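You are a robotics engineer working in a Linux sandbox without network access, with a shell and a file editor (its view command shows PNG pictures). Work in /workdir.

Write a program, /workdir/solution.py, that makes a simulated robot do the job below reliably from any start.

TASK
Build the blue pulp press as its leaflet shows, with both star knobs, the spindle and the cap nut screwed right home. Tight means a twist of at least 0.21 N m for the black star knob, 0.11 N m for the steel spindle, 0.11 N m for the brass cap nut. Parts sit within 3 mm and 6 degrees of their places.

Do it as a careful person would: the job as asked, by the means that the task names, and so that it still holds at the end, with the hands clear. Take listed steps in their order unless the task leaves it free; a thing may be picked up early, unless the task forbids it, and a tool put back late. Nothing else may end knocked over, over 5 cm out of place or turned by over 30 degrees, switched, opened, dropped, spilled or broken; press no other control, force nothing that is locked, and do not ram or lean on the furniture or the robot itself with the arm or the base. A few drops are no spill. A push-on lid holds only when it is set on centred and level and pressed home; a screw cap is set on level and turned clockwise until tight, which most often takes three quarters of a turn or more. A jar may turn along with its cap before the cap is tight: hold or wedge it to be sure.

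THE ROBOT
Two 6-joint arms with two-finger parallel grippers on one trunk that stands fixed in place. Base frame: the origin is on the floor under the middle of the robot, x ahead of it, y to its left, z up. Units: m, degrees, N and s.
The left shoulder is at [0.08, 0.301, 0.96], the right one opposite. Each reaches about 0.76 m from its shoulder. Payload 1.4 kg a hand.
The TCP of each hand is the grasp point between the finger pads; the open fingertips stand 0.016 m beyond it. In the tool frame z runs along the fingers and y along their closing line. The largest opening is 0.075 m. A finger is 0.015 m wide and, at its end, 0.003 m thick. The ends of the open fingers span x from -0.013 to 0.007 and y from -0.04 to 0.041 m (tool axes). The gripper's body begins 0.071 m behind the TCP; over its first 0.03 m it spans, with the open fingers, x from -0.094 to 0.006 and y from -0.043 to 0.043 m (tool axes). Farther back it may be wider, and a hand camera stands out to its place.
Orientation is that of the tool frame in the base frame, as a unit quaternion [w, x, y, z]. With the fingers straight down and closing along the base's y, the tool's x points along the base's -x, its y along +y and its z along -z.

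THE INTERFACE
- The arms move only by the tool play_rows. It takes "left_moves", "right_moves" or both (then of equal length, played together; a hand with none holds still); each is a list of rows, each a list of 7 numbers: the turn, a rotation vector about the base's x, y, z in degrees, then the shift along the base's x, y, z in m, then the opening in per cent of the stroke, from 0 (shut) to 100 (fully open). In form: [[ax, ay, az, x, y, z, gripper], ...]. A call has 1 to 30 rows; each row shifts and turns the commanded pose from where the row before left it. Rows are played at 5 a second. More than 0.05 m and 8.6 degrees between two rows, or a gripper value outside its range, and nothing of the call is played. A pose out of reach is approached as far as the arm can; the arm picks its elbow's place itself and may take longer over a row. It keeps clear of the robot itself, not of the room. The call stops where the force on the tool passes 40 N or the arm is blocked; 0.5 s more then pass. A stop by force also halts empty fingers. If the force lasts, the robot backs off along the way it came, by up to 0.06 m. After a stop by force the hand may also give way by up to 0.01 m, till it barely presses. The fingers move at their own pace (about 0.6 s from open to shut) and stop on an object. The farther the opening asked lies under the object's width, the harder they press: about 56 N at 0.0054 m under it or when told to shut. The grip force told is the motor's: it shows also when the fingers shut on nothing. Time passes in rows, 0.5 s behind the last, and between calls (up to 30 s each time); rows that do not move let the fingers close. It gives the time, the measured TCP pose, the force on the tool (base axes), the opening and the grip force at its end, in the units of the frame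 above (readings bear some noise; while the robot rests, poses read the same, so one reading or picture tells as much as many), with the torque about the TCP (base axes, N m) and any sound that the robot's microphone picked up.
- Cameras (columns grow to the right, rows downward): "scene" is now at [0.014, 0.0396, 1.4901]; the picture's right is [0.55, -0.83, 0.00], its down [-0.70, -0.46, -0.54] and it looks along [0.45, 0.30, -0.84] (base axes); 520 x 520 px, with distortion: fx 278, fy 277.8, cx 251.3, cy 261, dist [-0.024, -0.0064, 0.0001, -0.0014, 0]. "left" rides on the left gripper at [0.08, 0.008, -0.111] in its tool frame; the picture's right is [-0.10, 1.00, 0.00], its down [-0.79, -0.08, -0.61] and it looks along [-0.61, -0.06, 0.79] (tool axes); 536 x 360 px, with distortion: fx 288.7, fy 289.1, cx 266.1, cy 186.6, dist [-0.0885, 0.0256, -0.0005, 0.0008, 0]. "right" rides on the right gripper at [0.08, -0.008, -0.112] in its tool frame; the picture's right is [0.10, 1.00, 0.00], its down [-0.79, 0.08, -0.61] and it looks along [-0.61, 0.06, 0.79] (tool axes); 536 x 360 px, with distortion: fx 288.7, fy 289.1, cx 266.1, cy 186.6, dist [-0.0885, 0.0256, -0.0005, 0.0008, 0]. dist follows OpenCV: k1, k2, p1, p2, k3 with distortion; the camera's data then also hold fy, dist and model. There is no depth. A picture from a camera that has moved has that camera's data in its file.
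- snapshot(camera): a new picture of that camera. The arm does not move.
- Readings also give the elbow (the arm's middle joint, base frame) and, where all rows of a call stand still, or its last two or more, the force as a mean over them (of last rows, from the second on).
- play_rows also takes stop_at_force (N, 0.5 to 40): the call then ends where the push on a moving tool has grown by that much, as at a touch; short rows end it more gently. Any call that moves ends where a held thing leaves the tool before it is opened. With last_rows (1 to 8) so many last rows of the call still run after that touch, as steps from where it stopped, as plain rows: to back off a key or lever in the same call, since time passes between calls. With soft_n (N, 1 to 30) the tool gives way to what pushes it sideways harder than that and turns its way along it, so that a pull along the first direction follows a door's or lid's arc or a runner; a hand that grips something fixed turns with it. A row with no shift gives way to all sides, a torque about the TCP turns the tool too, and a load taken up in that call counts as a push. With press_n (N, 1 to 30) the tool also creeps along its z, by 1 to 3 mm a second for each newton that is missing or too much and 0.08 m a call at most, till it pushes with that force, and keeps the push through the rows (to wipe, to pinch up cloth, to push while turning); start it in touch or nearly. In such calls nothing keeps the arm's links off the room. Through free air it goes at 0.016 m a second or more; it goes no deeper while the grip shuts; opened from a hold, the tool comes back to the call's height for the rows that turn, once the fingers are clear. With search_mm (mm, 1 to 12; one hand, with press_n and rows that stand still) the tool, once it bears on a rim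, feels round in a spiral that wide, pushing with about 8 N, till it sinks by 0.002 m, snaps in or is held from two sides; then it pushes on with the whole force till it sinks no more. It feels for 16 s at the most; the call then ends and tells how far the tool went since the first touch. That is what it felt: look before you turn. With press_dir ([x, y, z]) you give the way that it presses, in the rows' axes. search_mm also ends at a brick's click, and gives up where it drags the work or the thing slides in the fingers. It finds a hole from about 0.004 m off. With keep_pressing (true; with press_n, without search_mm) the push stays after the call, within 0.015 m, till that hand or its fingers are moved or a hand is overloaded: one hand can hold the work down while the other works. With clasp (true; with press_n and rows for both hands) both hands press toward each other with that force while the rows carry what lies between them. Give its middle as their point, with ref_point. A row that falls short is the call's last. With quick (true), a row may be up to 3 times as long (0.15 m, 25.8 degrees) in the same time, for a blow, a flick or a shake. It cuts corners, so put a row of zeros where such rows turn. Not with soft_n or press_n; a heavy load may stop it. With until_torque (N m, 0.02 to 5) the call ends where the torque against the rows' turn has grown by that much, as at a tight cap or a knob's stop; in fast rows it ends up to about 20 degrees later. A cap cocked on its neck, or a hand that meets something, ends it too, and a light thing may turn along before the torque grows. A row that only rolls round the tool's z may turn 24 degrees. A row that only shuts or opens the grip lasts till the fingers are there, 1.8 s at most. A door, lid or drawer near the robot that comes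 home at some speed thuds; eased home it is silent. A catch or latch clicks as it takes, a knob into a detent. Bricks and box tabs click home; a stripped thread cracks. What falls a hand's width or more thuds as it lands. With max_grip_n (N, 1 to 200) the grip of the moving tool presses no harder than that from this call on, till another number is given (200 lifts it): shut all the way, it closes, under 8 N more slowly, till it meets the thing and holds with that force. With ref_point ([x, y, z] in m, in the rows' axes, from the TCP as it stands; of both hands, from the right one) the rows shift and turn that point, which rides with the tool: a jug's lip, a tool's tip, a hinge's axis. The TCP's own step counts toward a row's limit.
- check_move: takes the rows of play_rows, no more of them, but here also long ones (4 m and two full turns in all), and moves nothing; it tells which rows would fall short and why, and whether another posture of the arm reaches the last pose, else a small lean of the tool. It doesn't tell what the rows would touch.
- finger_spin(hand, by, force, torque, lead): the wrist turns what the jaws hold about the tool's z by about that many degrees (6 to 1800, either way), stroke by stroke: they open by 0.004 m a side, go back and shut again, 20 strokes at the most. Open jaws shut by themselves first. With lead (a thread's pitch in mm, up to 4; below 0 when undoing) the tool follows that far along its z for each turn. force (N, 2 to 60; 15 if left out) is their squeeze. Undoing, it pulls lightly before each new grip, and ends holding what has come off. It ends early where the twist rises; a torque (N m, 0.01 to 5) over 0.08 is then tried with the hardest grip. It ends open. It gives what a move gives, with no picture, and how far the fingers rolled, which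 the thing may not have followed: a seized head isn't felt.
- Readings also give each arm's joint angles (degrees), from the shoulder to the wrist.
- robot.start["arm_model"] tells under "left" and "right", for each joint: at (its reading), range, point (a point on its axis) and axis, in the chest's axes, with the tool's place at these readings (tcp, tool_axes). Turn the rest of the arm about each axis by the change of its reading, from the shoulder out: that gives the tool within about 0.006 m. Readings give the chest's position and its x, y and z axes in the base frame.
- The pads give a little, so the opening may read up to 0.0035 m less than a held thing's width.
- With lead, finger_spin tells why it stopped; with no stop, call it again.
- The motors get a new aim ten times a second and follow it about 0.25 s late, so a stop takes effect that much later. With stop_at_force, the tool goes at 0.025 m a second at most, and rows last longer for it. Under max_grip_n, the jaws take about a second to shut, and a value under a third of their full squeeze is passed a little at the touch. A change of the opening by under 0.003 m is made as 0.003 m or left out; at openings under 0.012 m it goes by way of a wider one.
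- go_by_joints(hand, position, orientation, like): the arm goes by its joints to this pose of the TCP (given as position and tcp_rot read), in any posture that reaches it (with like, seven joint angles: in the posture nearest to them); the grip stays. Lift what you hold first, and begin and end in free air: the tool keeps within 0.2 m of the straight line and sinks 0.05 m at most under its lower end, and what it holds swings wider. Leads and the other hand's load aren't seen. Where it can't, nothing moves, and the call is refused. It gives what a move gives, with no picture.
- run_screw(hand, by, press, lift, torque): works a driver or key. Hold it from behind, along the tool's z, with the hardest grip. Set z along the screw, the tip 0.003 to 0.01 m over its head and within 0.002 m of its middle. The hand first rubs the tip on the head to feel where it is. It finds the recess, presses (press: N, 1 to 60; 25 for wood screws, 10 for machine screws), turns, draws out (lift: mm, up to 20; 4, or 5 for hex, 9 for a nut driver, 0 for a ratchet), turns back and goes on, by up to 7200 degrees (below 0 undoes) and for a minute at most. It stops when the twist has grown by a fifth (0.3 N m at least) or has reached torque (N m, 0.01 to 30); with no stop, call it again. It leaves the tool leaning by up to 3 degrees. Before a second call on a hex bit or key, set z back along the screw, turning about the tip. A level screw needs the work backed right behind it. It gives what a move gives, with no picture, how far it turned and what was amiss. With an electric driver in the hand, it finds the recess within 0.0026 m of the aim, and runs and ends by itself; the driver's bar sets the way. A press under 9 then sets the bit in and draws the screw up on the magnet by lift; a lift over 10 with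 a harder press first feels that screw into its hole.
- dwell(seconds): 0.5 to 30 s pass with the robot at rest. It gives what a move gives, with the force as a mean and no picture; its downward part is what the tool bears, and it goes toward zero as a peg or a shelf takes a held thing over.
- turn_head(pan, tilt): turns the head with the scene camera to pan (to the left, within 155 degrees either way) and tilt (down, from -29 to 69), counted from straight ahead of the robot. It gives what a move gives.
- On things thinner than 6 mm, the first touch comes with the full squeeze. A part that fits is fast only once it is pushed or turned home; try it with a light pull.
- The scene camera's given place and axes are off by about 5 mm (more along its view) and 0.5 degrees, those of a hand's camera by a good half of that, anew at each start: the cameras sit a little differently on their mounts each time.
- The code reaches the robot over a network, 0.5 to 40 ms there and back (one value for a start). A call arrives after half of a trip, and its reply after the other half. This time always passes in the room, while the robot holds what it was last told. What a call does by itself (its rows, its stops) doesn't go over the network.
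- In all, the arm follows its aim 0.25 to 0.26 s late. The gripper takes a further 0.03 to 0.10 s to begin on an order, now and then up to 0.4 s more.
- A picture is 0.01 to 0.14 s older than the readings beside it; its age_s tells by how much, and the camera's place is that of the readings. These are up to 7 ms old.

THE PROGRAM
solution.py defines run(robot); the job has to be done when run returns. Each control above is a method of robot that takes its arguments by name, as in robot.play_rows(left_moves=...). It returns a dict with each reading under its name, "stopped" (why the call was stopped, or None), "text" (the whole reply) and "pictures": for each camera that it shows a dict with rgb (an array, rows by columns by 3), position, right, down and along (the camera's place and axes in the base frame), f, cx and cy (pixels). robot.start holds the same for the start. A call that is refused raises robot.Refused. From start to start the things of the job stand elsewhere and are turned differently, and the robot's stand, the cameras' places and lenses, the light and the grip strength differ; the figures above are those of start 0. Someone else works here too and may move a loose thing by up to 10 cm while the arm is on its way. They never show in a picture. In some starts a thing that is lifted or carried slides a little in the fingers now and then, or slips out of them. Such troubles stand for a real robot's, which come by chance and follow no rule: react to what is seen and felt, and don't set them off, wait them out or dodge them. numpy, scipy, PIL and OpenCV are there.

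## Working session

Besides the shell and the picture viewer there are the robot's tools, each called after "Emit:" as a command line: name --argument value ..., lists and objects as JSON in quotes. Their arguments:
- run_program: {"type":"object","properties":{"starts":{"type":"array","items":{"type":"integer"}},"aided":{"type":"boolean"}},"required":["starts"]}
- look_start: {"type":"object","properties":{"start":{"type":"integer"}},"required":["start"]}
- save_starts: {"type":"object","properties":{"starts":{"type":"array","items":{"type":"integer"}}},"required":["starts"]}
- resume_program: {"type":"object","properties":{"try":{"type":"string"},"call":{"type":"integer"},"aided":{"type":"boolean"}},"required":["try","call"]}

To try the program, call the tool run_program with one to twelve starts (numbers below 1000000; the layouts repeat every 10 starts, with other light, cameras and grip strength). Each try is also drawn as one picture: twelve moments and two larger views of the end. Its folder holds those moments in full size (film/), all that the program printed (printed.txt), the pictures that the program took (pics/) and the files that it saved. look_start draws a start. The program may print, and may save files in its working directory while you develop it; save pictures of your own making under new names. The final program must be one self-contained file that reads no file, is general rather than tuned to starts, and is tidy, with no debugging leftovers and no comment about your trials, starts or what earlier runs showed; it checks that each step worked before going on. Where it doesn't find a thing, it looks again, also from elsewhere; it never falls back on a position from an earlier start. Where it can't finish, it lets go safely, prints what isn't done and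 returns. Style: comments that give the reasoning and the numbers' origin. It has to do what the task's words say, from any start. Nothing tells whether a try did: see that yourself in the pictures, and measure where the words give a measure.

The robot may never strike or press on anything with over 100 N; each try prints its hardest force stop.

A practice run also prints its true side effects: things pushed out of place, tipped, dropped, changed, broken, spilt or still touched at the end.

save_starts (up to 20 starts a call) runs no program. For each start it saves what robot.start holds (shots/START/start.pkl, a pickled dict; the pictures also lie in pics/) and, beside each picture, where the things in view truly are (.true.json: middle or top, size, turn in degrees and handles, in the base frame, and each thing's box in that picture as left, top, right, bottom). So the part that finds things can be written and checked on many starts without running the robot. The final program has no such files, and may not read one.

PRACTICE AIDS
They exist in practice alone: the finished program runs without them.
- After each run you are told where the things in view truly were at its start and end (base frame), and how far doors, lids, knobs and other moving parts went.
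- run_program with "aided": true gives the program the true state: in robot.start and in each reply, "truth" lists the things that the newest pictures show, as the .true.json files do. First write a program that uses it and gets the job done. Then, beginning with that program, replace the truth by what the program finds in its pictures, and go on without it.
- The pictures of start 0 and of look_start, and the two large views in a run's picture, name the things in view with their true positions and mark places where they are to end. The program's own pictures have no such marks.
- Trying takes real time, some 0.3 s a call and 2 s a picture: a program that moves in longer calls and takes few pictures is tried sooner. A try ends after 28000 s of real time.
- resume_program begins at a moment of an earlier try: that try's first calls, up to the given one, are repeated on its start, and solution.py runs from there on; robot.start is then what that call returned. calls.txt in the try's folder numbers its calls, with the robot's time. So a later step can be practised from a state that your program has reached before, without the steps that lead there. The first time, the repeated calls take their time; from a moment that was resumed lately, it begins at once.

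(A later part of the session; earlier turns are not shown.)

```bash
cd /workdir && cat src/45_search.py src/40_vision.py
```

```text
# ------------------------------------------------------------ finding things on the table

# Ranges of brightness, warmth (log red over blue) and greenness, with the table as white.
MATERIALS = {
    "blue": ((0.15, 0.6), (-1.1, -0.4), (-0.05, 0.22)),
    "wood": ((0.4, 1.05), (0.35, 0.95), (-0.02, 0.14)),
    "brass": ((0.3, 1.3), (0.45, 2.5), (0.14, 0.8)),
    "red": ((0.15, 0.55), (0.6, 1.7), (-0.8, -0.22)),
    "black": ((-1, 0.35), (-0.25, 0.25), (-0.12, 0.18)),
    "steel": ((0.2, 2), (-0.25, 0.25), (-0.06, 0.22)),
    "white": ((0.55, 1.5), (-0.12, 0.12), (-0.06, 0.06)),
}
MADE_OF = dict(base="blue", yoke="blue", holder="wood", ram="wood", nut="brass", wheel="red",
               knob="black", cup="white", disc="white", dish="steel", basket="steel",
               pillar="steel", spindle="steel")


def tints(view, centre):
    """A picture's brightness, warmth and greenness against the table round `centre`."""
    x, y = grid(*[np.linspace(-0.3, 0.3, 40)] * 2)
    P = centre + np.c_[x, y, 0 * x]
    smooth = cv2.GaussianBlur(view.rgb.astype(np.float32), (0, 0), 0.8)
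    uv = view.project(P[view.shows(P, [])])
    seen = sampled(smooth, uv[None])[0] if len(uv) > 50 else smooth.reshape(-1, 3)
    seen = seen[np.argsort(seen.sum(1))]
    rgb = smooth / np.median(seen[int(0.55 * len(seen)):int(0.9 * len(seen))], 0)
    r, g, b = np.log(rgb + 0.02).transpose(2, 0, 1)
    return np.dstack([rgb.mean(2), r - b, g - (r + b) / 2])


def likeness(tint, material):
    """1 inside a material's ranges, fading to 0 just outside."""
    low, high = np.array(MATERIALS[material], np.float32).T
    return np.clip(1 - (np.maximum(low - tint, tint - high) / [0.08, 0.1, 0.04]).max(-1), 0, 1)


def innards(shape):
    """Points well inside a shape: from any side they show its colour."""
    low, high = shape.skin.min(0), shape.skin.max(0)
    P = np.random.default_rng(0).uniform(low, high, (4000, 3))
    depth = -shape.distance(P)
    return P[depth > min(0.5 * depth.max(), 3 * MM)][:40]


def unblocked(view, known, table):
    """Where a picture shows neither the robot itself nor things that are known."""
    u, v = grid(*[np.arange(1.5, n, 4) for n in view.size])
    lens = np.c_[np.diag(view.focal), view.middle]
    xy = cv2.undistortPoints(np.c_[u, v][:, None], np.r_[lens, [[0, 0, 1]]], view.lens)[:, 0]
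    rays = unit(np.c_[xy, np.ones(len(xy))]) @ view.camera.T[:3, :3].T
    far = (view.eye[2] - table) / np.maximum(-rays[:, 2:], 0.2)
    clear = in_sight(view.eye + rays * far, view.eye, view.hands + list(known), view.balls)
    clear = np.float32(clear.reshape(len(set(u)), -1).T)
    return cv2.resize(cv2.erode(clear, np.ones((3, 3)), borderValue=0), tuple(view.size))


class Chart:
    """Pictures laid on level planes over the table and averaged. An edge or a colour stays
    sharp only on the plane at its own height, so a shape can be slid over all of them."""

    CELL = 2 * MM

    def __init__(self, views, origin, size, known=()):
        self.views, self.origin = views, origin
        self.cells = (np.array(size) / (4 * self.CELL)).astype(int) * 4
        self.tints = [tints(v, origin[:3, 3]) for v in views]
        self.open = [unblocked(v, known, origin[2, 3]) for v in views]
        self.layers = {}

    def place(self, i, j, z=0.0):
        """The pose of cell (i, j), which counts along the origin's x and y."""
        middle = (self.cells - 1) / 2
        return self.origin @ shift((i - middle[0]) * self.CELL, (j - middle[1]) * self.CELL, z)

    def laid(self, z):
        """For each picture, its pixels on the plane at height z and how much they count."""
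        i, j = np.meshgrid(*[np.arange(1.5, n, 4) for n in self.cells], indexing="ij")
        P = self.place(i, j, z)[..., :3, 3]
        for view, clear in zip(self.views, self.open):
            uv = view.project(P).astype(np.float32)
            sight = view.eye - P
            detail = view.focal[0] * MM * np.sqrt(np.abs(sight[..., 2]) / norm(sight) ** 3)
            weight = cv2.erode(np.float32(sampled(clear, uv) * np.minimum(detail, 0.8)),
                               np.ones((3, 3)))
            yield [cv2.resize(a, tuple(self.cells[::-1])) for a in (uv, weight)]

    def layer(self, z, cue):
        """The mean over the pictures of a cue on the plane at z mm."""
        if (z, cue) not in self.layers:
            total, weights = 0, 0.05
            for view, tint, (uv, weight) in zip(self.views, self.tints, self.laid(z * MM)):
                if cue == "edges":
                    # Complex numbers, their angle twice that of the edge's normal.
                    gy, gx = slopes(sampled(view.rgb, uv))
                    xx, yy, xy = (cv2.GaussianBlur((a * b).sum(2), (0, 0), 0.7)
                                  for a, b in ((gx, gx), (gy, gy), (gx, gy)))
                    value = (xx - yy + 2j * xy) / (xx + yy + (2 * FAINT_EDGE) ** 2)
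                elif cue == "glints":
                    # Bare steel is full of small lights and darks; shadows are smooth.
                    busy = np.minimum(np.hypot(*map(norm, view.slope)) / CLEAR_EDGE, 1)
                    bare = cv2.erode(np.float32(likeness(tint, "steel")), np.ones((3, 3)))
                    value = sampled(cv2.GaussianBlur(busy * bare, (0, 0), 1), uv)
                elif cue == "vivid":
                    value = np.float32(norm(sampled(tint, uv)[..., 1:] - [0, 0.05]) > 0.4)
                else:
                    value = likeness(sampled(tint, uv), cue)
                total, weights = total + value * weight, weights + weight
            self.layers[z, cue] = (np.complex64 if cue == "edges" else np.float32)(total / weights)
        return self.layers[z, cue]

    def slide(self, cue, P, factors=1):
        """For each cell, the mean of a cue at points P from it, each times its factor."""
        total, step = np.zeros(self.cells, np.complex64), 4 if cue == "edges" else 8
        for p, factor in zip(P, np.complex64(factors * np.ones(len(P)))):
            layer = self.layer(step * int(round(p[2] / MM / step)), cue)
            d = np.rint(p[:2] / self.CELL).astype(int).clip(-self.cells, self.cells)
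            here, there = (tuple(map(slice, np.maximum(e, 0), self.cells + np.minimum(e, 0)))
                           for e in (-d, d))
            total[here] += layer[there] * factor
        return total.real / len(P)

    def candidates(self, name, rest, yaws, count):
        """The likeliest poses of a part that rests as in `rest`, turned by one of the yaws."""
        shape = SHAPES[name]
        above = carried(inverse(rest), carried(rest, shape.centre) + [0, 0, 1])
        P, tangent = shape.edges(above)
        keep = ~shape.hides(P, above) & (np.abs(tangent @ rest[2, :3]) < 0.4)
        every = 1 + keep.sum() // 100
        P, tangent, inner = P[keep][::every], tangent[keep][::every], innards(shape)
        a = np.linspace(0, 2 * np.pi, 30, endpoint=False)
        round_it = shape.centre + np.c_[0 * a, 30 * np.sin(a), 58 * np.cos(a)] * MM
        merit = []
        for T in turn("z", np.array(yaws, float)) @ rest:
            if name == "spindle":
                # It mirrors the table and is too small to show an outline from afar.
                merit.append(self.slide("glints", carried(T, inner))
                             - self.slide("glints", carried(T, round_it)))
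            else:
                factors = -np.exp(-2j * np.radians(bearing(tangent @ T[:3, :3].T)))
                hue = self.slide(MADE_OF[name], carried(T, inner[:12]))
                merit.append(self.slide("edges", carried(T, P), factors) * np.minimum(hue / 0.6, 1))
        best, yaw, found = np.max(merit, 0), np.array(yaws)[np.argmax(merit, 0)], []
        while len(found) < count and best.max() > 0.03:
            i, j = np.unravel_index(best.argmax(), best.shape)
            found.append(self.place(i, j) @ turn("z", yaw[i, j]) @ rest)
            cv2.circle(best, (int(j), int(i)), int(0.6 * shape.radius / self.CELL), 0, -1)
        return found

    def colour_match(self, P, material, things):
        """How well points have a material's colour, in each picture that shows them."""
        matches = [[0]]
        for view, tint in zip(self.views, self.tints):
            uv = view.project(P[view.shows(P, things)])
            if len(uv):
                matches.append(likeness(sampled(tint, uv[None])[0], material))
        return np.concatenate(matches)

    def colour_share(self, thing, things):
        P = carried(thing.T, innards(thing.shape))
        return self.colour_match(P, MADE_OF[thing.name], things).mean()

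    def orient_knob(self, knob, things):
        """A fallen knob has much the same outline either way round, but its hub is of brass."""
        star, hub = Shape(knob.shape.solids[0][0]), Tube.ring(6.5 * MM, 2.5 * MM)[0]
        flipped = knob.T @ at(z=28) @ turn("y", 180)
        flipped[2, 3] += self.origin[2, 3] - carried(flipped, knob.shape.skin)[:, 2].min()
        knob.T = max(knob.T, flipped, key=lambda T: np.sum(
            self.colour_match(carried(T, hub), "brass", things + [Thing("star", star, T)]) - 0.3))

    def orient_nut(self, nut, things):
        """A fallen nut is so nearly a ball that its edges fit any way round. So each way is
        drawn as a patch of brass with a dark bore, in cells of 1 mm, and slid by up to 10 mm
        over the nearest pictures. In doubt it counts as upright."""
        spot, bore = spot_under(nut, self.origin[2, 3]), Shape(Tube(-1, 0, 3.2))
        poses = shift(*spot) @ [turn("z", yaw) @ rest for rest, yaws
                                in ways_to_rest("nut", TUMBLES["nut"]) for yaw in yaws[::2]]
        middle, (a, b) = spot + nut.shape.centre, np.mgrid[-28:29, -28:29] * MM
        showing = [(view, tint) for view, tint in zip(self.views, self.tints)
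                   if view.shows(carried(nut.T, nut.shape.skin), things).mean() > 0.8]
        showing = sorted(showing, key=lambda seen: norm(seen[0].eye - middle))[:4]
        merits, moves = np.zeros(len(poses)), np.zeros((len(poses), 3))
        for view, tint in showing:
            along = unit(middle - view.eye)
            aside = unit(np.cross(along, view.camera.T[:3, 1]))
            P = middle + a[..., None] * aside + b[..., None] * np.cross(along, aside)
            bright, warm, green = sampled(tint, view.project(P)).transpose(2, 0, 1)
            brass = np.clip((warm - 0.3) / 0.4, 0, 1) * np.clip(green / 0.14, 0, 1)
            brass *= np.clip(4 * bright / np.average(bright, weights=brass + 1e-6) - 2, -1, 1)
            behind = (P + 0.03 * unit(P - view.eye))[10:-10, 10:-10].reshape(-1, 3)
            for k, back in enumerate(inverse(poses)):
                Q, eye = carried(back, behind), carried(back, view.eye)
                drawn = nut.shape.hides(Q, eye) - 2 * (bore.hides(Q, eye) & (eye[2] < 0))
                drawn = cv2.GaussianBlur(np.float32(drawn.reshape(37, 37)), (0, 0), 0.7)
                overlaps = cv2.matchTemplate(np.float32(brass), drawn, cv2.TM_CCORR)
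                merits[k] += 2 * overlaps.max() - np.square(drawn).sum() + 10 * (k == 0)
                move = P[18:-18, 18:-18].reshape(-1, 3)[overlaps.argmax()] - middle
                moves[k] += (move - along * move[2] / min(along[2], -0.3)) / len(showing)
        nut.T = shift(*moves[merits.argmax(), :2]) @ poses[merits.argmax()]


# The spindle mirrors the table, so that its outline alone is too faint to go by. These weights
# were fitted to pictures of it and of its look-alikes. Each row is for 100 samples of a region;
# the columns are for being in sight at all, vivid colour, fine detail, a tint unlike that of
# the surroundings, and slopes along and across the axis (for edges: their normal).
SPINDLE_WEIGHTS = np.float32([[-3.3, 0.0, 2.5, 3.1, 4.1, 0.0],      # thread
                              [-0.1, -1.8, 0.2, 2.8, 0.0, -1.3],    # collar
                              [-1.0, -1.5, 1.0, 3.3, 0.0, 2.2],     # shaft and tip
                              [-0.6, 1.5, 0.0, -0.4, -2.7, -0.4],   # the 6 mm round it
                              [-2.0, 1.1, 4.4, -2.4, 10.9, -1.6]])  # edges


def steel_cues(view, things, table):
    """Two images: the first four cues of SPINDLE_WEIGHTS, and the products of the slopes.
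    Other colourless things and the leaflet are blanked out."""
    blur = lambda image, width: cv2.GaussianBlur(np.float32(image), (0, 0), width)
    tint, level = tints(view, table), np.log(view.rgb.mean(2) + 20)
    grey = np.float32(likeness(tint, "steel"))
    bare = cv2.erode(grey, np.ones((3, 3)))
    detail = blur(np.square(blur(level, 0.8) - blur(level, 2)), 1)
    green = np.uint8(np.clip(128 + 400 * tint[..., 2], 0, 255))
    unlike = np.minimum(np.abs(np.float32(green) - cv2.medianBlur(green, 41)) / 24, 1)
    plain = [t for t in things if MADE_OF.get(t.name, "white") in ("white", "black", "steel")]
    clear, (gx, gy) = unblocked(view, plain, table[2]), view.slope
    return (np.dstack([clear, clear * (1 - grey), clear * bare * detail / (detail + 0.03 ** 2),
                       clear * bare * unlike]),
            np.dstack([clear * bare * blur((a * b).sum(2), 0.7)
                       for a, b in ((gx, gx), (gy, gy), (gx, gy))]))


def spindle_regions(T, eye):
    """Points 1.5 mm apart on a plane through the spindle that faces the eye, and which of
    its regions is seen at each."""
    middle, eye = SHAPES["spindle"].centre, carried(inverse(T), eye)
    aside = unit(np.cross([0, 0, 1], middle - eye))
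    a, b = np.mgrid[-35:36, -14:15] * 1.5 * MM
    P = middle + np.outer(a, np.cross(unit(middle - eye), aside)) + np.outer(b, aside)
    rays, region = 0.12 * unit(P - eye), np.full(len(P), -1)
    upwards = list(zip(SHAPES["spindle"].solids, (0, 0, 1, 2, 2)))
    for (solid, _), number in upwards[::1 if eye[2] > middle[2] else -1]:       # the nearest last
        region[solid.blocks(P - rays / 2, rays, 0)] = number
    apart = cv2.distanceTransform(np.uint8(region < 0).reshape(a.shape), cv2.DIST_L2, 3).ravel()
    region[(apart > 0) & (apart < 4.5)] = 3
    return carried(T, P[region >= 0]), region[region >= 0]


def spindle_merits(view, cues, things, poses, moves):
    """A table of the evidence for the spindle at each pose, shifted by each of the moves.
    One close picture gives 6 to 18 where it is, and seldom over 4 by chance."""
    merits = np.zeros((len(poses), len(moves)))
    for merit, T in zip(merits, poses):
        spindle = Thing("spindle", SHAPES["spindle"], T)
        P, region = spindle_regions(T, view.eye)
        shown, middle = view.shows(P, things), carried(T, spindle.shape.centre)
        if shown.any() and view.inside(view.project(middle)):
            _, edges, normals, _ = view.edges(spindle, things + [spindle])
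            axis = unit(view.project(middle + MM * T[:3, 2]) - view.project(middle))
            x, y = np.float32(np.r_[np.tile(axis, (shown.sum(), 1)), normals]).T
            uv = (np.r_[view.project(P[shown]), edges]
                  + (view.project(middle + moves) - view.project(middle))[:, None])
            xx, yy, xy = sampled(cues[1], uv).transpose(2, 0, 1)
            along = np.maximum(xx * x * x + yy * y * y + 2 * xy * x * y, 0)
            slope = np.dstack([along, np.maximum(xx + yy - along, 0)])
            seen = np.dstack([sampled(cues[0], uv), slope / (slope + 0.06 ** 2)])
            weights = SPINDLE_WEIGHTS[np.r_[region[shown], np.full(len(edges), 4)]]
            merit += seen.reshape(len(moves), -1) @ weights.ravel() / 100
    return merits


# --------------------------------------------------------------------------- pictures

class View:
    """A picture, the frame of its camera, and the hands and arms that stood in its way."""

    def __init__(self, picture, camera, hands, balls):
        self.rgb, self.camera, self.hands, self.balls = picture["rgb"], camera, hands, balls
        self.focal = np.array([picture["f"], picture["fy"]])
        self.middle = np.array([picture["cx"], picture["cy"]])
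        self.lens = picture["dist"]
        self.size = np.array(self.rgb.shape[1::-1])
        self.slope = slopes(self.rgb)

    @property
    def eye(self):
        return self.camera.T[:3, 3]

    def project(self, P):
        """Pixels of points; those behind the camera or far aside land outside the picture."""
        C = carried(inverse(self.camera.T), P)
        xy = C[..., :2] / np.maximum(C[..., 2:], 1e-6)
        x, y, rr = xy[..., 0], xy[..., 1], np.square(xy).sum(-1)
        k1, k2, p1, p2, k3 = self.lens
        bent = (xy * (1 + rr * (k1 + rr * (k2 + rr * k3)))[..., None]
                + np.stack([2 * p1 * x * y + p2 * (rr + 2 * x * x),
                            2 * p2 * x * y + p1 * (rr + 2 * y * y)], -1))
        return np.where((rr < 2.2)[..., None], bent * self.focal + self.middle, -99.0)

    def inside(self, uv):
        return ((uv > 3) & (uv < self.size - 4)).all(-1)

    def shows(self, P, things):
        """Which of the points are in the picture with nothing in front of them."""
        shown = self.inside(self.project(P))
        shown[shown] = in_sight(P[shown], self.eye, self.hands + list(things), self.balls)
        return shown

    def edges(self, thing, things):
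        """A thing's visible edge points, their pixels, the normals there, and how much each
        counts: samples that lie within 3 px of each other tell nothing new."""
        T = thing.T
        P, tangent = thing.shape.edges(carried(inverse(T), self.eye))
        P, tangent = carried(T, P), tangent @ T[:3, :3].T
        shown = self.shows(P, things)
        P, tangent = P[shown], tangent[shown]
        uv = self.project(P)
        along = (self.project(P + 0.1 * EDGE_STEP * tangent) - uv) * 10
        return P, uv, unit(along)[:, ::-1] * [-1, 1], np.minimum(norm(along) / 3, 1)

    def contrast(self, uv, normal):
        """The colour's slope across and along the expected edges."""
        gx, gy = (sampled(g, uv) for g in self.slope)
        nx, ny = normal[..., :1], normal[..., 1:]
        return norm(gx * nx + gy * ny), norm(gx * ny - gy * nx)

    def match(self, uv, normal, reach):
        """Offset to the best edge within `reach` px along each normal, and its clearness."""
        offsets = np.arange(-reach, reach + 0.01, 0.5)
        a, b = self.contrast(uv[:, None] + offsets[:, None] * normal[:, None], normal[:, None])
        peak = np.zeros(a.shape, bool)
        peak[:, 1:-1] = (a[:, 1:-1] > a[:, :-2]) & (a[:, 1:-1] >= a[:, 2:])
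        merit = (peak & (a > 1.5 * b)) * np.minimum(a, CLEAR_EDGE)
        merit = merit * np.exp(-2 * (offsets / reach) ** 2)
        i, j = np.arange(len(uv)), merit.argmax(1).clip(1, len(offsets) - 2)
        before, top, after = a[i, j - 1], a[i, j], a[i, j + 1]
        summit = 0.25 * (before - after) / np.minimum(before - 2 * top + after, -1e-9)
        found = merit[i, j] > 0
        return (np.where(found, offsets[j] + summit, 0),
                found * np.clip((top - FAINT_EDGE) / (CLEAR_EDGE - FAINT_EDGE), 0, 1))


# Slopes as a share of the local brightness for each px: the cameras' grain stays under the
# first figure, and the outline of a white part on the white table reaches about half the second.
FAINT_EDGE, CLEAR_EDGE = 0.02, 0.09


def slopes(rgb):
    smooth = cv2.GaussianBlur(rgb.astype(np.float32), (0, 0), 0.7)
    level = cv2.GaussianBlur(smooth.mean(2), (0, 0), 3)[..., None] + 30
    return [cv2.Scharr(smooth, -1, *d) / (32 * level) for d in ((1, 0), (0, 1))]


def sampled(image, uv):
    """An image's values at a table of pixels."""
    return cv2.remap(image, uv.astype(np.float32), None, cv2.INTER_LINEAR)


def in_sight(P, eye, things, balls):
    clear = (passing(P, eye, balls[:, :3]) > balls[:, 3]).all(1)
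    for thing in things:
        clear[clear] = ~thing.hides(P[clear], eye)
    return clear


def spread(turns=(0, 0, 0), shifts=(0, 0, 0)):
    """How far a frame may be off: one column of twist for each unit of its prior."""
    return np.diag(np.r_[np.broadcast_to(turns, 3), np.broadcast_to(shifts, 3) * MM])


def fit(views, subjects, things, freedom, reaches=(8, 8, 5, 5, 3, 3, 2, 2)):
    """Moves the frames in `freedom` till the subjects' edges lie on those of the pictures.

    `things` may hide them. Returns the share of each subject's edges that was found, the
    length of edge in view (in samples), and each frame's remaining covariance.
    """
    ends = np.cumsum([A.shape[1] for A in freedom.values()])
    blocks = {frame: slice(end - A.shape[1], end)
              for (frame, A), end in zip(freedom.items(), ends)}
    state = np.zeros(ends[-1])
    for reach in reaches:
        rows, offsets, weights = [np.zeros((0, len(state)))], [[]], [[]]
        found, in_view = dict.fromkeys(subjects, 0), dict.fromkeys(subjects, 1e-9)
        for view, thing in itertools.product(views, subjects):
            P, uv, normal, share = view.edges(thing, things)
            if len(P) == 0:
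                continue
            offset, clear = view.match(uv, normal, reach)
            found[thing] += share @ ((np.abs(offset) < 1) * np.minimum(4 * clear, 1))
            in_view[thing] += share.sum()
            pull = np.stack([((view.project(P + 1e-5 * e) - uv) * normal).sum(1) / 1e-5
                             for e in np.eye(3)], 1)
            J = np.zeros((len(P), len(state)))
            for sign, chain in ((1, thing.chain()), (-1, view.camera.chain())):
                for frame in (f for f in chain if f in freedom):
                    lever = np.radians(np.cross(P - frame.T[:3, 3], pull))
                    J[:, blocks[frame]] += sign * np.c_[lever, pull] @ freedom[frame]
            rows.append(J), offsets.append(offset), weights.append(share * clear)
        J, offset, weight = map(np.concatenate, (rows, offsets, weights))
        step = np.zeros(len(state))
        for _ in range(4):
            w = weight / (1 + ((offset - J @ step) / (reach / 4)) ** 2)
            information = J.T @ (J * w[:, None]) + np.eye(len(state))
            step = np.linalg.solve(information, J.T @ (w * offset) - state)
        state += step
        changes = {f: inverse(f.T) @ nudged(f.T, A @ step[blocks[f]]) for f, A in freedom.items()}
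        for frame, change in changes.items():
            frame.local = squared(frame.local @ change)
    doubt = np.linalg.inv(information)
    return ({t: found[t] / in_view[t] for t in subjects}, in_view,
            {f: A @ doubt[blocks[f], blocks[f]] @ A.T for f, A in freedom.items()})


def hunt(views, subjects, things, frame, twists):
    """Gives `frame` the one of many small twists that lays most edges on the pictures'. The
    largest has to gain 8 clear samples, so that grain alone moves nothing."""
    motions = nudged(frame.T, twists) @ inverse(frame.T)
    size = norm(twists / np.diag(spread(1, 1))) ** 2
    merit = -4 * CLEAR_EDGE * size / size.max()
    for view in views:
        riding = frame in view.camera.chain()
        for thing in subjects:
            P, _, normal, share = view.edges(thing, things)
            every = max(1, len(P) // 120)
            if len(P):
                uv = view.project(carried(inverse(motions) if riding else motions, P[::every]))
                a, b = view.contrast(uv, normal[None, ::every])
                merit += every * np.clip(a - b, 0, CLEAR_EDGE / 2) @ share[::every]
    frame.T = nudged(frame.T, twists[merit.argmax()])


def twist_grid(*directions):
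    """All sums of multiples: each direction is (twist, how many times either way)."""
    counts = grid(*[np.arange(-n, n + 1) for _, n in directions])
    return sum(np.outer(c, twist) for c, (twist, _) in zip(counts, directions))


def turning(axis, degrees, about=np.zeros(3)):
    """A small turn as a twist; `about` is its centre, from the frame's origin."""
    return degrees * np.r_[axis, np.radians(np.cross(about, axis))]


def sliding(axis, mm):
    return np.r_[0, 0, 0, np.asarray(axis) * mm * MM]
```

```bash
cd /workdir && cat src/50_arm.py src/60_room.py
```

```text
# ----------------------------------------------------------------------- moving an arm

class Mishap(Exception):
    """A step went wrong in a way that a fresh attempt may put right."""


class Halted(Mishap):
    """The robot has ended a move early."""


class Lost(Mishap):
    """A thing has to be looked for before the next attempt."""

    def __init__(self, thing, why):
        super().__init__(why)
        self.thing = thing


class Arm:
    """One arm, driven joint by joint.

    The robot follows rows of tool poses, but its errors belong to the joints: each reads a
    fixed angle wrong (`offset`) and trails its aim by its friction, and the whole arm sits a
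    little askew on the trunk (`stand`). So all motion is planned in true joint angles, and
    the aim leads each moving joint by the lag that it will have.
    """

    PLAY = np.array([0.18, 0.06, 0, 0.03, 0.09, 0.07])      # a link trails its motor by this
    SCATTER = np.array([0.04, 0.1, 0.1, 0.35, 0.25, 0.2])   # of a joint's smallest moves

    def __init__(self, robot, name):
        self.robot, self.name, self.side = robot, name, SIDES[name]
        self.offset, self.held, self.gripped = np.zeros(6), None, 0
        self.stand = self.usual_stand = np.eye(4)
        self.learnt = np.zeros((2, 6))      # lag beyond the usual, going down and going up
        self.way, self.reading, self.trail = np.ones(6), 0, 0
        self.read(robot.start)
        self.aim, self.asked = self.reading, WIDEST
        self.mount = inverse(self.hand.T) @ camera_pose(robot.start["pictures"][name])

    def read(self, reply):
        w, x, y, z = reply[self.name + "_tcp_rot"]
        T = pose(Rotation.from_quat([x, y, z, w]).as_matrix(), reply[self.name + "_position"])
        before, self.reading = self.reading, joints_for(self.side, T)
        self.trail = np.clip(self.trail + self.reading - before, -self.PLAY, self.PLAY)
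        self.posture = reply[self.name + "_joint angles"]
        self.opening = max(reply[self.name + "_grip_width"], 0)
        self.twist = reply[self.name + "_moment"][2]    # against a clockwise turn, from above
        self.renew()

    def renew(self):
        """A new frame for the hand, so that earlier pictures keep theirs."""
        self.q = self.reading + self.offset - self.trail
        self.hand = Frame(self.pose(self.q))
        if self.held:
            self.held.parent = self.hand

    def believe(self):
        """Keeps, for the moves near here, what a picture has shown of the hand's pose."""
        self.stand = self.hand.T @ inverse(tool_pose(self.side, self.q))

    def pose(self, q):
        return self.stand @ tool_pose(self.side, q)

    def joints(self, T):
        return joints_for(self.side, inverse(self.stand) @ T)

    def balls(self, q, *riders):
        centres, radii = arm_balls(self.side, q, *riders)
        return carried(self.stand, centres), radii

    def leeway(self, q):
        return leeway(q - self.offset)

    def lead(self, q, way, push=np.zeros(6)):
        """Degrees by which the aim must lead joints that move `way` (1, -1, or 0 to rest in
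        the middle of their friction). The shoulder's friction grows with the reach. `push`
        is a twist and a force to bear on the work, besides the weight of what is held."""
        T = self.pose(q)
        reach = norm((T[:3, 3] - shoulder(self.side))[:2])
        friction = np.array([0.45, 0.3 + 2.4 * reach, 1.0, 0.8, 0.85, 0.8])
        if self.held:
            weight = np.array([0, 0, PARTS[self.held.name].weight])
            lever = carried(T @ self.held.local, self.held.shape.centre) - T[:3, 3]
            push = push + np.r_[np.cross(lever, weight), weight]
        effort = jacobian(self.side, q).T @ np.r_[push[:3], np.degrees(push[3:])] / STIFFNESS
        learnt = self.learnt.mean(0) + way * (self.learnt[1] - self.learnt[0]) / 2
        return way * (friction + self.PLAY) + learnt + effort

    def play(self, aims, rest=0, **options):
        """Sends aims (joint angles as read) as rows, split to stay within a row's limits."""
        grip, rows = 100 * self.asked / WIDEST, []
        aims = attainable(np.reshape(aims, (-1, 6)))
        poses = tool_pose(self.side, np.array([self.aim, *aims]))
        for step in gap(poses[:-1], poses[1:]) if len(aims) else ():
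            n = 1 + int(max(norm(step[:3]) / 8.55, norm(step[3:]) / 0.049))
            rows += [[*(step / n), grip]] * n
        rows += [[0] * 6 + [grip]] * rest
        calls = -(-len(rows) // 30)
        for i in range(calls):
            part = rows[i * len(rows) // calls:(i + 1) * len(rows) // calls]
            try:
                reply = self.robot.play_rows(**{self.name + "_moves": part}, **options)
            except self.robot.Refused as refusal:
                self.rebase()
                raise Halted(f"the {self.name} arm refused a move: {refusal}")
            self.read(reply)
            hindered = reply["stopped"] or "leant on" in reply["text"]
            if hindered or "out of reach" in reply["text"]:
                self.rebase()
                if hindered or len(aims):       # rows that stand still only lose their aim
                    raise Halted(f"the {self.name} arm {reply['stopped'] or 'was hindered'}")
        if len(aims):
            self.aim = aims[-1]

    def rebase(self):
        """Rows count from the robot's own aim, which isn't known after a call that ended early,
        and drifts by some mm over many calls. A move by the joints, to where the arm is
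        anyway, sets it anew."""
        self.aim = attainable(self.reading + self.lead(self.q, np.zeros(6)))
        T = tool_pose(self.side, self.aim)
        x, y, z, w = Rotation.from_matrix(T[:3, :3]).as_quat()
        try:
            self.read(self.robot.go_by_joints(hand=self.name, position=T[:3, 3].tolist(),
                                              orientation=[w, x, y, z], like=list(self.posture)))
        except self.robot.Refused:
            self.aim = self.reading

    def aims_along(self, path, push=np.zeros(6)):
        """The aims for a path of true angles. Friction holds a joint best that has under 0.1
        degrees to go in all, if its aim leaves it in peace."""
        aims, reached, way = [], self.q, np.zeros(6)
        for q in path:
            moves = np.abs(q - reached) > np.where((q - reached) * way > 0, 0, 0.1)
            way = np.where(moves, np.sign(q - reached), way)
            reached = np.where(moves, q, reached)
            aims.append(np.where(way, reached - self.offset, self.reading)
                        + self.lead(q, way, push))
        self.way = way
        return aims

    def paced(self, corners, pace):
        """Rows through the corners that start and end gently. At a pace of 1 the fastest
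        row takes the hand 35 mm or turns a joint 7 degrees."""
        Q = np.array([self.q, *corners])
        steps = np.diff(Q, axis=0)
        travel = [norm(jacobian(self.side, q + d / 2)[3:] @ d) for q, d in zip(Q, steps)]
        cost = np.maximum(np.array(travel) / 0.035, np.abs(steps).max(1) / 7) / pace + 1e-6
        run = np.r_[0, np.cumsum(cost)]
        rows = np.arange(4 + int(run[-1])) + 0.5
        done = np.cumsum(np.minimum(np.minimum(rows / 3, rows[::-1] / 4), 1))
        return np.stack([np.interp(run[-1] * done / done[-1], run, q) for q in Q.T], 1)

    def move(self, corners, pace=1.0, free=True, rest=3, push=np.zeros(6)):
        """Moves through joint angles. In free air, what is left over teaches the lags."""
        path = self.paced(corners, pace)
        lately = path[-1] - (path[-5] if len(path) > 4 else self.q)
        self.play(self.aims_along(path, push), rest)
        if free:
            self.learn(path[-1], lately * self.way > 0.4, 0.5)

    def relax(self):
        """Puts the aims in the middle of the joints' friction, where nothing creeps."""
        self.play([self.reading + self.lead(self.q, np.zeros(6))])

    def learn(self, goal, joints, gain):
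        miss = np.clip(goal - self.q, -1, 1) * joints
        self.learnt[(self.way > 0).astype(int), np.arange(6)] += gain * miss
        self.learnt = self.learnt.clip(-1.5, 1.5)

    def trim(self, goal, slack, point=np.zeros(3), tries=12):
        """Nudges the tool's `point` to within `slack` (a twist) of its place at the pose
        `goal`. A joint sticks and then jumps, so only those move whose gain outweighs their
        scatter (which grows by a fifth of the step), and from rest they are first aimed a
        little short. Returns what is left, in units of the slack."""
        subsets = np.array(list(itertools.product((False, True), repeat=6)))
        way, short = np.zeros(6), np.zeros(6)
        for tried in range(tries + 1):
            here = self.hand.T @ shift(*point)
            miss = gap(here, goal @ shift(*point)) / slack
            if np.abs(miss).max() < 1 or tried == tries:
                break
            J = jacobian(self.side, self.q, here[:3, 3]) / slack[:, None]
            lever, Js = norm(J.T), J * subsets[:, None]
            Jt = np.swapaxes(Js, 1, 2)
            moves = np.linalg.solve(Jt @ Js + np.diag((0.2 * lever) ** 2),
                                    Jt @ miss[:, None])[..., 0]
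            cost = (norm(moves @ J.T - miss) ** 2
                    + norm(lever * np.hypot(subsets * self.SCATTER, 0.2 * moves)) ** 2)
            step = moves[1 + cost[1:].argmin()]
            going_on, way = np.sign(step) == way, np.sign(step)
            rested = self.reading + self.lead(self.q, 0.75 * way) + 0.7 * step
            creep = self.aim + way * np.maximum(0.8 * np.abs(step), 0.06 + short)
            before = self.q
            self.play([np.where(going_on & (way != 0), creep, rested)], 2)
            short = np.where((self.q - before) * way < 0.05, 0.08, 0)
        self.relax()
        return np.abs(miss).max()

    def sunk(self, q, depth, point):
        """The angles q with the shoulder moved so far that the tool's `point` is lower."""
        rate = jacobian(self.side, q, carried(self.pose(q), point))[5, 1]
        return q - [0, depth / rate, 0, 0, 0, 0]

    def sink(self, depth, point):
        """The last millimetres down are left to the shoulder, while friction holds the other
        joints: that way nothing jumps aside."""
        self.move([self.sunk(self.q, depth, point)], 0.05, free=False)

    def line(self, goal):
        """Joint angles along a straight line from here to a tool pose."""
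        twist = gap(self.hand.T, goal)
        n = 2 + int(max(norm(twist[3:]) / 0.01, norm(twist[:3]) / 4))
        return self.joints(nudged(self.hand.T, np.outer(np.linspace(0, 1, n)[1:], twist)))

    def rise(self, height, pace=0.3):
        """Straight up, as far as the joints allow."""
        path = self.line(shift(z=height) @ self.hand.T)
        path = path[np.cumprod(self.leeway(path) > -2) > 0]
        if len(path):
            self.move(path, pace, free=False)

    def grip(self, opening, force=200):
        self.asked = min(opening, WIDEST)
        self.play([], 1, max_grip_n=force)

    def riders(self, opening=None):
        """Balls for the fingers and for what they hold, in the tool's frame."""
        balls = finger_balls(self.opening if opening is None else opening)
        if self.held:
            skin = carried(self.held.local, self.held.shape.skin)
            balls = np.r_[balls, np.c_[skin, np.zeros(len(skin))]]
        return balls


def camera_pose(picture):
    axes = np.array([picture["right"], picture["down"], picture["along"]]).T
    return squared(pose(axes, picture["position"]))


# ------------------------------------------------------------ finding a way through the room

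LOWEST_FLOOR = -4 * MM      # the table's height is known better than any thing's place
ROOMY = 0.025       # clearance on the way: at speed the hand strays by a good centimetre
PARKED = np.array([0, -35, 100, 80, 90, 0.0])   # folded over the shoulder, out of all views


class Room:
    """What stands where, and how the arms get about between it."""

    def __init__(self, robot):
        self.robot = robot
        self.arms = [Arm(robot, name) for name in SIDES]
        self.head = Frame(camera_pose(robot.start["pictures"]["scene"]))
        self.things, self.clutter, self.fences = [], None, []
        self.missing = set()        # things that are not where they are thought to be
        self.bench = None           # points where there is sure to be table
        self.table = 0.74           # a usual table; the first pictures measure it
        self.floor = ROD_TOP * MM   # till it is surveyed, things this high may stand anywhere
        self.dice = np.random.default_rng(0)

    def note(self, *what):
        pass

    def other(self, arm):
        return self.arms[arm is self.arms[0]]

    def look(self, arm=None):
        """A picture from an arm's hand, or else from the head."""
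        name = arm.name if arm else "scene"
        picture = self.robot.snapshot(camera=name)["pictures"][name]
        return View(picture, Frame(arm.mount, arm.hand) if arm else self.head,
                    *self.in_the_way(arm))

    def in_the_way(self, looking):
        hands, balls = [TRUNK], [np.zeros((0, 4))]
        for arm in self.arms:
            hands.append(Thing("hand", hand_shape(arm.opening), np.eye(4), arm.hand))
            if arm is not looking:
                centres, radii = arm.balls(arm.q)
                balls.append(np.c_[centres, radii + 3 * MM])
        return hands, np.concatenate(balls)

    def clearance(self, *args, **options):
        return self.rooms(*args, **options).min((1, 2))

    def rooms(self, arm, Q, riders, ignore=(), alone=False):
        """At each of the joint angles Q, the room of each of the arm's balls, up to ROOMY:
        over the floor, and to all else."""
        centres, radii = arm.balls(Q, riders)
        P, r = centres.reshape(-1, 3), np.tile(radii, len(Q))
        over_floor, room = np.minimum(
            P[:, 2] - self.table - r - [[self.floor], [LOWEST_FLOOR]], ROOMY)
        for thing in self.things + [TRUNK]:
            if thing is not arm.held and thing not in ignore:
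                T, shape = thing.T, thing.shape
                near = norm(P - carried(T, shape.centre)) < shape.radius + r + room
                if near.any():
                    room[near] = np.minimum(
                        room[near], shape.distance(carried(inverse(T), P[near])) - r[near])
        for outward, bottles, wall in self.fences:
            out = P @ outward + r
            over = P[:, 2] - r - self.table - 0.1
            room = np.minimum(room, np.minimum(wall - out, np.maximum(bottles - out, over)))
        if self.clutter:
            low = P[:, 2] - r < self.clutter.maxes[2] + ROOMY
            room[low] = np.minimum(room[low], self.clutter.query(
                P[low], distance_upper_bound=0.08)[0] - r[low] - 5 * MM)
        if not alone:
            # 20 mm more for the other arm, or the robot would take avoiding action itself.
            other = self.other(arm)
            C, R = other.balls(other.q, finger_balls(other.opening)[::3])
            near = (np.abs(P - P.clip(C.min(0), C.max(0))).max(1) < r + 0.09)
            room[near] = np.minimum(room[near], (cdist(P[near], C) - R).min(1) - r[near] - 0.02)
        return np.stack([over_floor, room], 1).reshape(len(Q), len(radii), 2)

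    def route(self, arm, goal, roomy):
        """Corners of a clear path to the joint angles `goal`, or None. Detours are drawn at
        random, upwards and towards the shoulder only: no picture vouches for the far side."""
        riders, ends = arm.riders(), np.array([arm.q, goal])
        tips = arm.pose(ends)[:, :3, 3]
        # Near an end in a tight spot, the room has only to grow with the distance. But nothing
        # may come closer than 3 mm that is not so close already.
        tight = self.rooms(arm, ends, riders)
        tight = np.minimum(tight, np.maximum(tight.min(1, keepdims=True), 6 * MM)) - 3 * MM

        def clear(Q):
            growth = 12 * roomy * np.maximum(cdist(arm.pose(Q)[:, :3, 3], tips) - 0.03, 0)
            need = np.minimum((tight + growth[..., None, None]).min(1), roomy - MM)
            return (self.rooms(arm, Q, riders) >= need).all((1, 2))

        def passable(a, b):
            n = 3 + int(np.abs(b - a) @ [0.5, 0.5, 0.4, 0.25, 0.2, 0.15] / 0.7)
            Q = np.linspace(a, b, n)
            return clear(Q[2::5]).all() and clear(Q).all()

        def shortest(Q):
            Q = np.r_[ends, Q]
            length, checked = cdist(*[Q * [1, 1, 0.8, 0.5, 0.4, 0.3]] * 2) + 3, set()
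            while (before := dijkstra(length, indices=0, return_predecessors=True)[1])[1] >= 0:
                nodes = [1]
                while nodes[0] != 0:
                    nodes.insert(0, before[nodes[0]])
                for a, b in zip(nodes, nodes[1:]):
                    if (a, b) not in checked and not passable(Q[a], Q[b]):
                        length[a, b] = length[b, a] = np.inf
                        break
                    checked.add((a, b))
                else:
                    return list(Q[nodes[1:]])
            return None

        if tight[1].min() < -5 * MM:
            return None
        if passable(*ends):
            return [goal]
        n = 400
        shares = self.dice.uniform(-0.6, 1.6, (n, 1)).clip(0, 1)
        T = arm.pose(ends[0] + shares * (ends[1] - ends[0]))
        swing = turn("z", bearing(T[:, :3, 3] - shoulder(arm.side)))[:, :3, :3]
        step = self.dice.uniform([-1, -0.4, -0.1], [0.1, 0.4, 1], (n, 3))
        step *= self.dice.uniform(0.03, 0.3, (n, 1))
        T[:, :3, 3] += (swing @ step[..., None])[..., 0]
        over_ends = shift(z=np.array([0.03, 0.06, 0.1, 0.14, 0.18]))[:, None] @ arm.pose(ends)
        Q = arm.joints(np.r_[over_ends.reshape(-1, 4, 4), T])
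        Q = Q[arm.leeway(Q) > 4]
        Q = Q[clear(Q)]
        if arm.held and len(Q):
            # A part may slip at any time, so detours over the table come first.
            spots = carried(arm.pose(Q) @ arm.held.local, arm.held.shape.centre)[:, :2]
            Q = Q[np.argsort(cdist(spots, self.bench[:, :2]).min(1) > 0.015, kind="stable")]
        folded = [PARKED + [q[0], 0, 0, 0, 0, 0] for q in ends]
        return shortest(Q[:24]) or shortest(np.r_[Q[:60], folded])

    def travel(self, arm, goal, insist=True):
        """Goes to the joint angles `goal`, the slower the less room there is. Tells whether
        there was a way."""
        arm.stand = arm.usual_stand
        arm.renew()
        corners = arm.leeway(goal) > 0 and self.route(arm, goal, ROOMY)
        if not corners and insist and self.park(self.other(arm)):
            corners = self.route(arm, goal, ROOMY)
        if not corners and (insist or goal is PARKED):
            corners = arm.leeway(goal) > -2 and self.route(arm, goal, ROOMY / 2)
        if not corners and insist:
            raise Mishap(f"no clear way for the {arm.name} arm")
        if corners and arm.asked and not arm.held:
            arm.rebase()
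        for corner in corners or ():
            Q = np.linspace(arm.q, corner, 13)[1:]
            pace = np.clip(self.clearance(arm, Q, arm.riders()) / ROOMY,
                           0.3, 0.7 if arm.held else 1)
            last = corner is corners[-1] and goal is not PARKED
            arm.move(Q, pace, free=last, rest=3 * last)
        return bool(corners)

    def park(self, arm):
        """Folds an arm away; tells whether it moved."""
        return np.abs(arm.q - PARKED).max() > 5 and self.travel(arm, PARKED, insist=False)

    def draw_back(self, rise=0.04):
        """Lifts any hand that is close to something."""
        for arm in self.arms:
            if self.clearance(arm, arm.q[None], arm.riders())[0] < ROOMY - MM:
                arm.rise(rise)

    def vantages(self, arm, target, near, far, n=12000):
        """Random clear joint angles from which the hand's camera faces a point, with the
        cameras' poses. The point lies above the fingertips in the picture, or between them."""
        draw = lambda low, high: self.dice.uniform(low, high, n)
        heading = bearing(target - shoulder(arm.side)) + draw(-80, 80)
        T = (turn("z", heading) @ turn("y", -draw(-20, 65)) @ turn("x", draw(-15, 15)) @ DOWN)
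        up = draw(-0.1, 0.45)
        ray = unit(np.c_[draw(-1, 1) * np.where(up > 0.25, 0.35, 0.08), -up, np.ones(n)])
        T[:, :3, 3] = target - (T @ arm.mount @ shift(*(ray.T * draw(near, far))))[:, :3, 3]
        Q = arm.joints(T)
        Q = Q[(arm.leeway(Q) > 6) & (Q[:, 1] > PARKED[1] - 10)][:1000]
        Q = Q[self.clearance(arm, Q, arm.riders()) >= ROOMY - MM][:400]
        return Q, arm.pose(Q) @ arm.mount

    def share_in_view(self, arm, cameras, P):
        """For each pose of a hand's camera, the share of the points that it would show past
        its own fingers. The picture spans 40 degrees to each side and 30 upwards."""
        C = carried(inverse(cameras), P).reshape(-1, 3)
        shown = (np.abs(C[:, :2]) < C[:, 2:] * [0.85, 0.58]).all(1)
        shown[shown] = ~hand_shape(arm.opening).hides(carried(arm.mount, C[shown]),
                                                      arm.mount[:3, 3])
        return shown.reshape(len(cameras), len(P)).mean(1)
```

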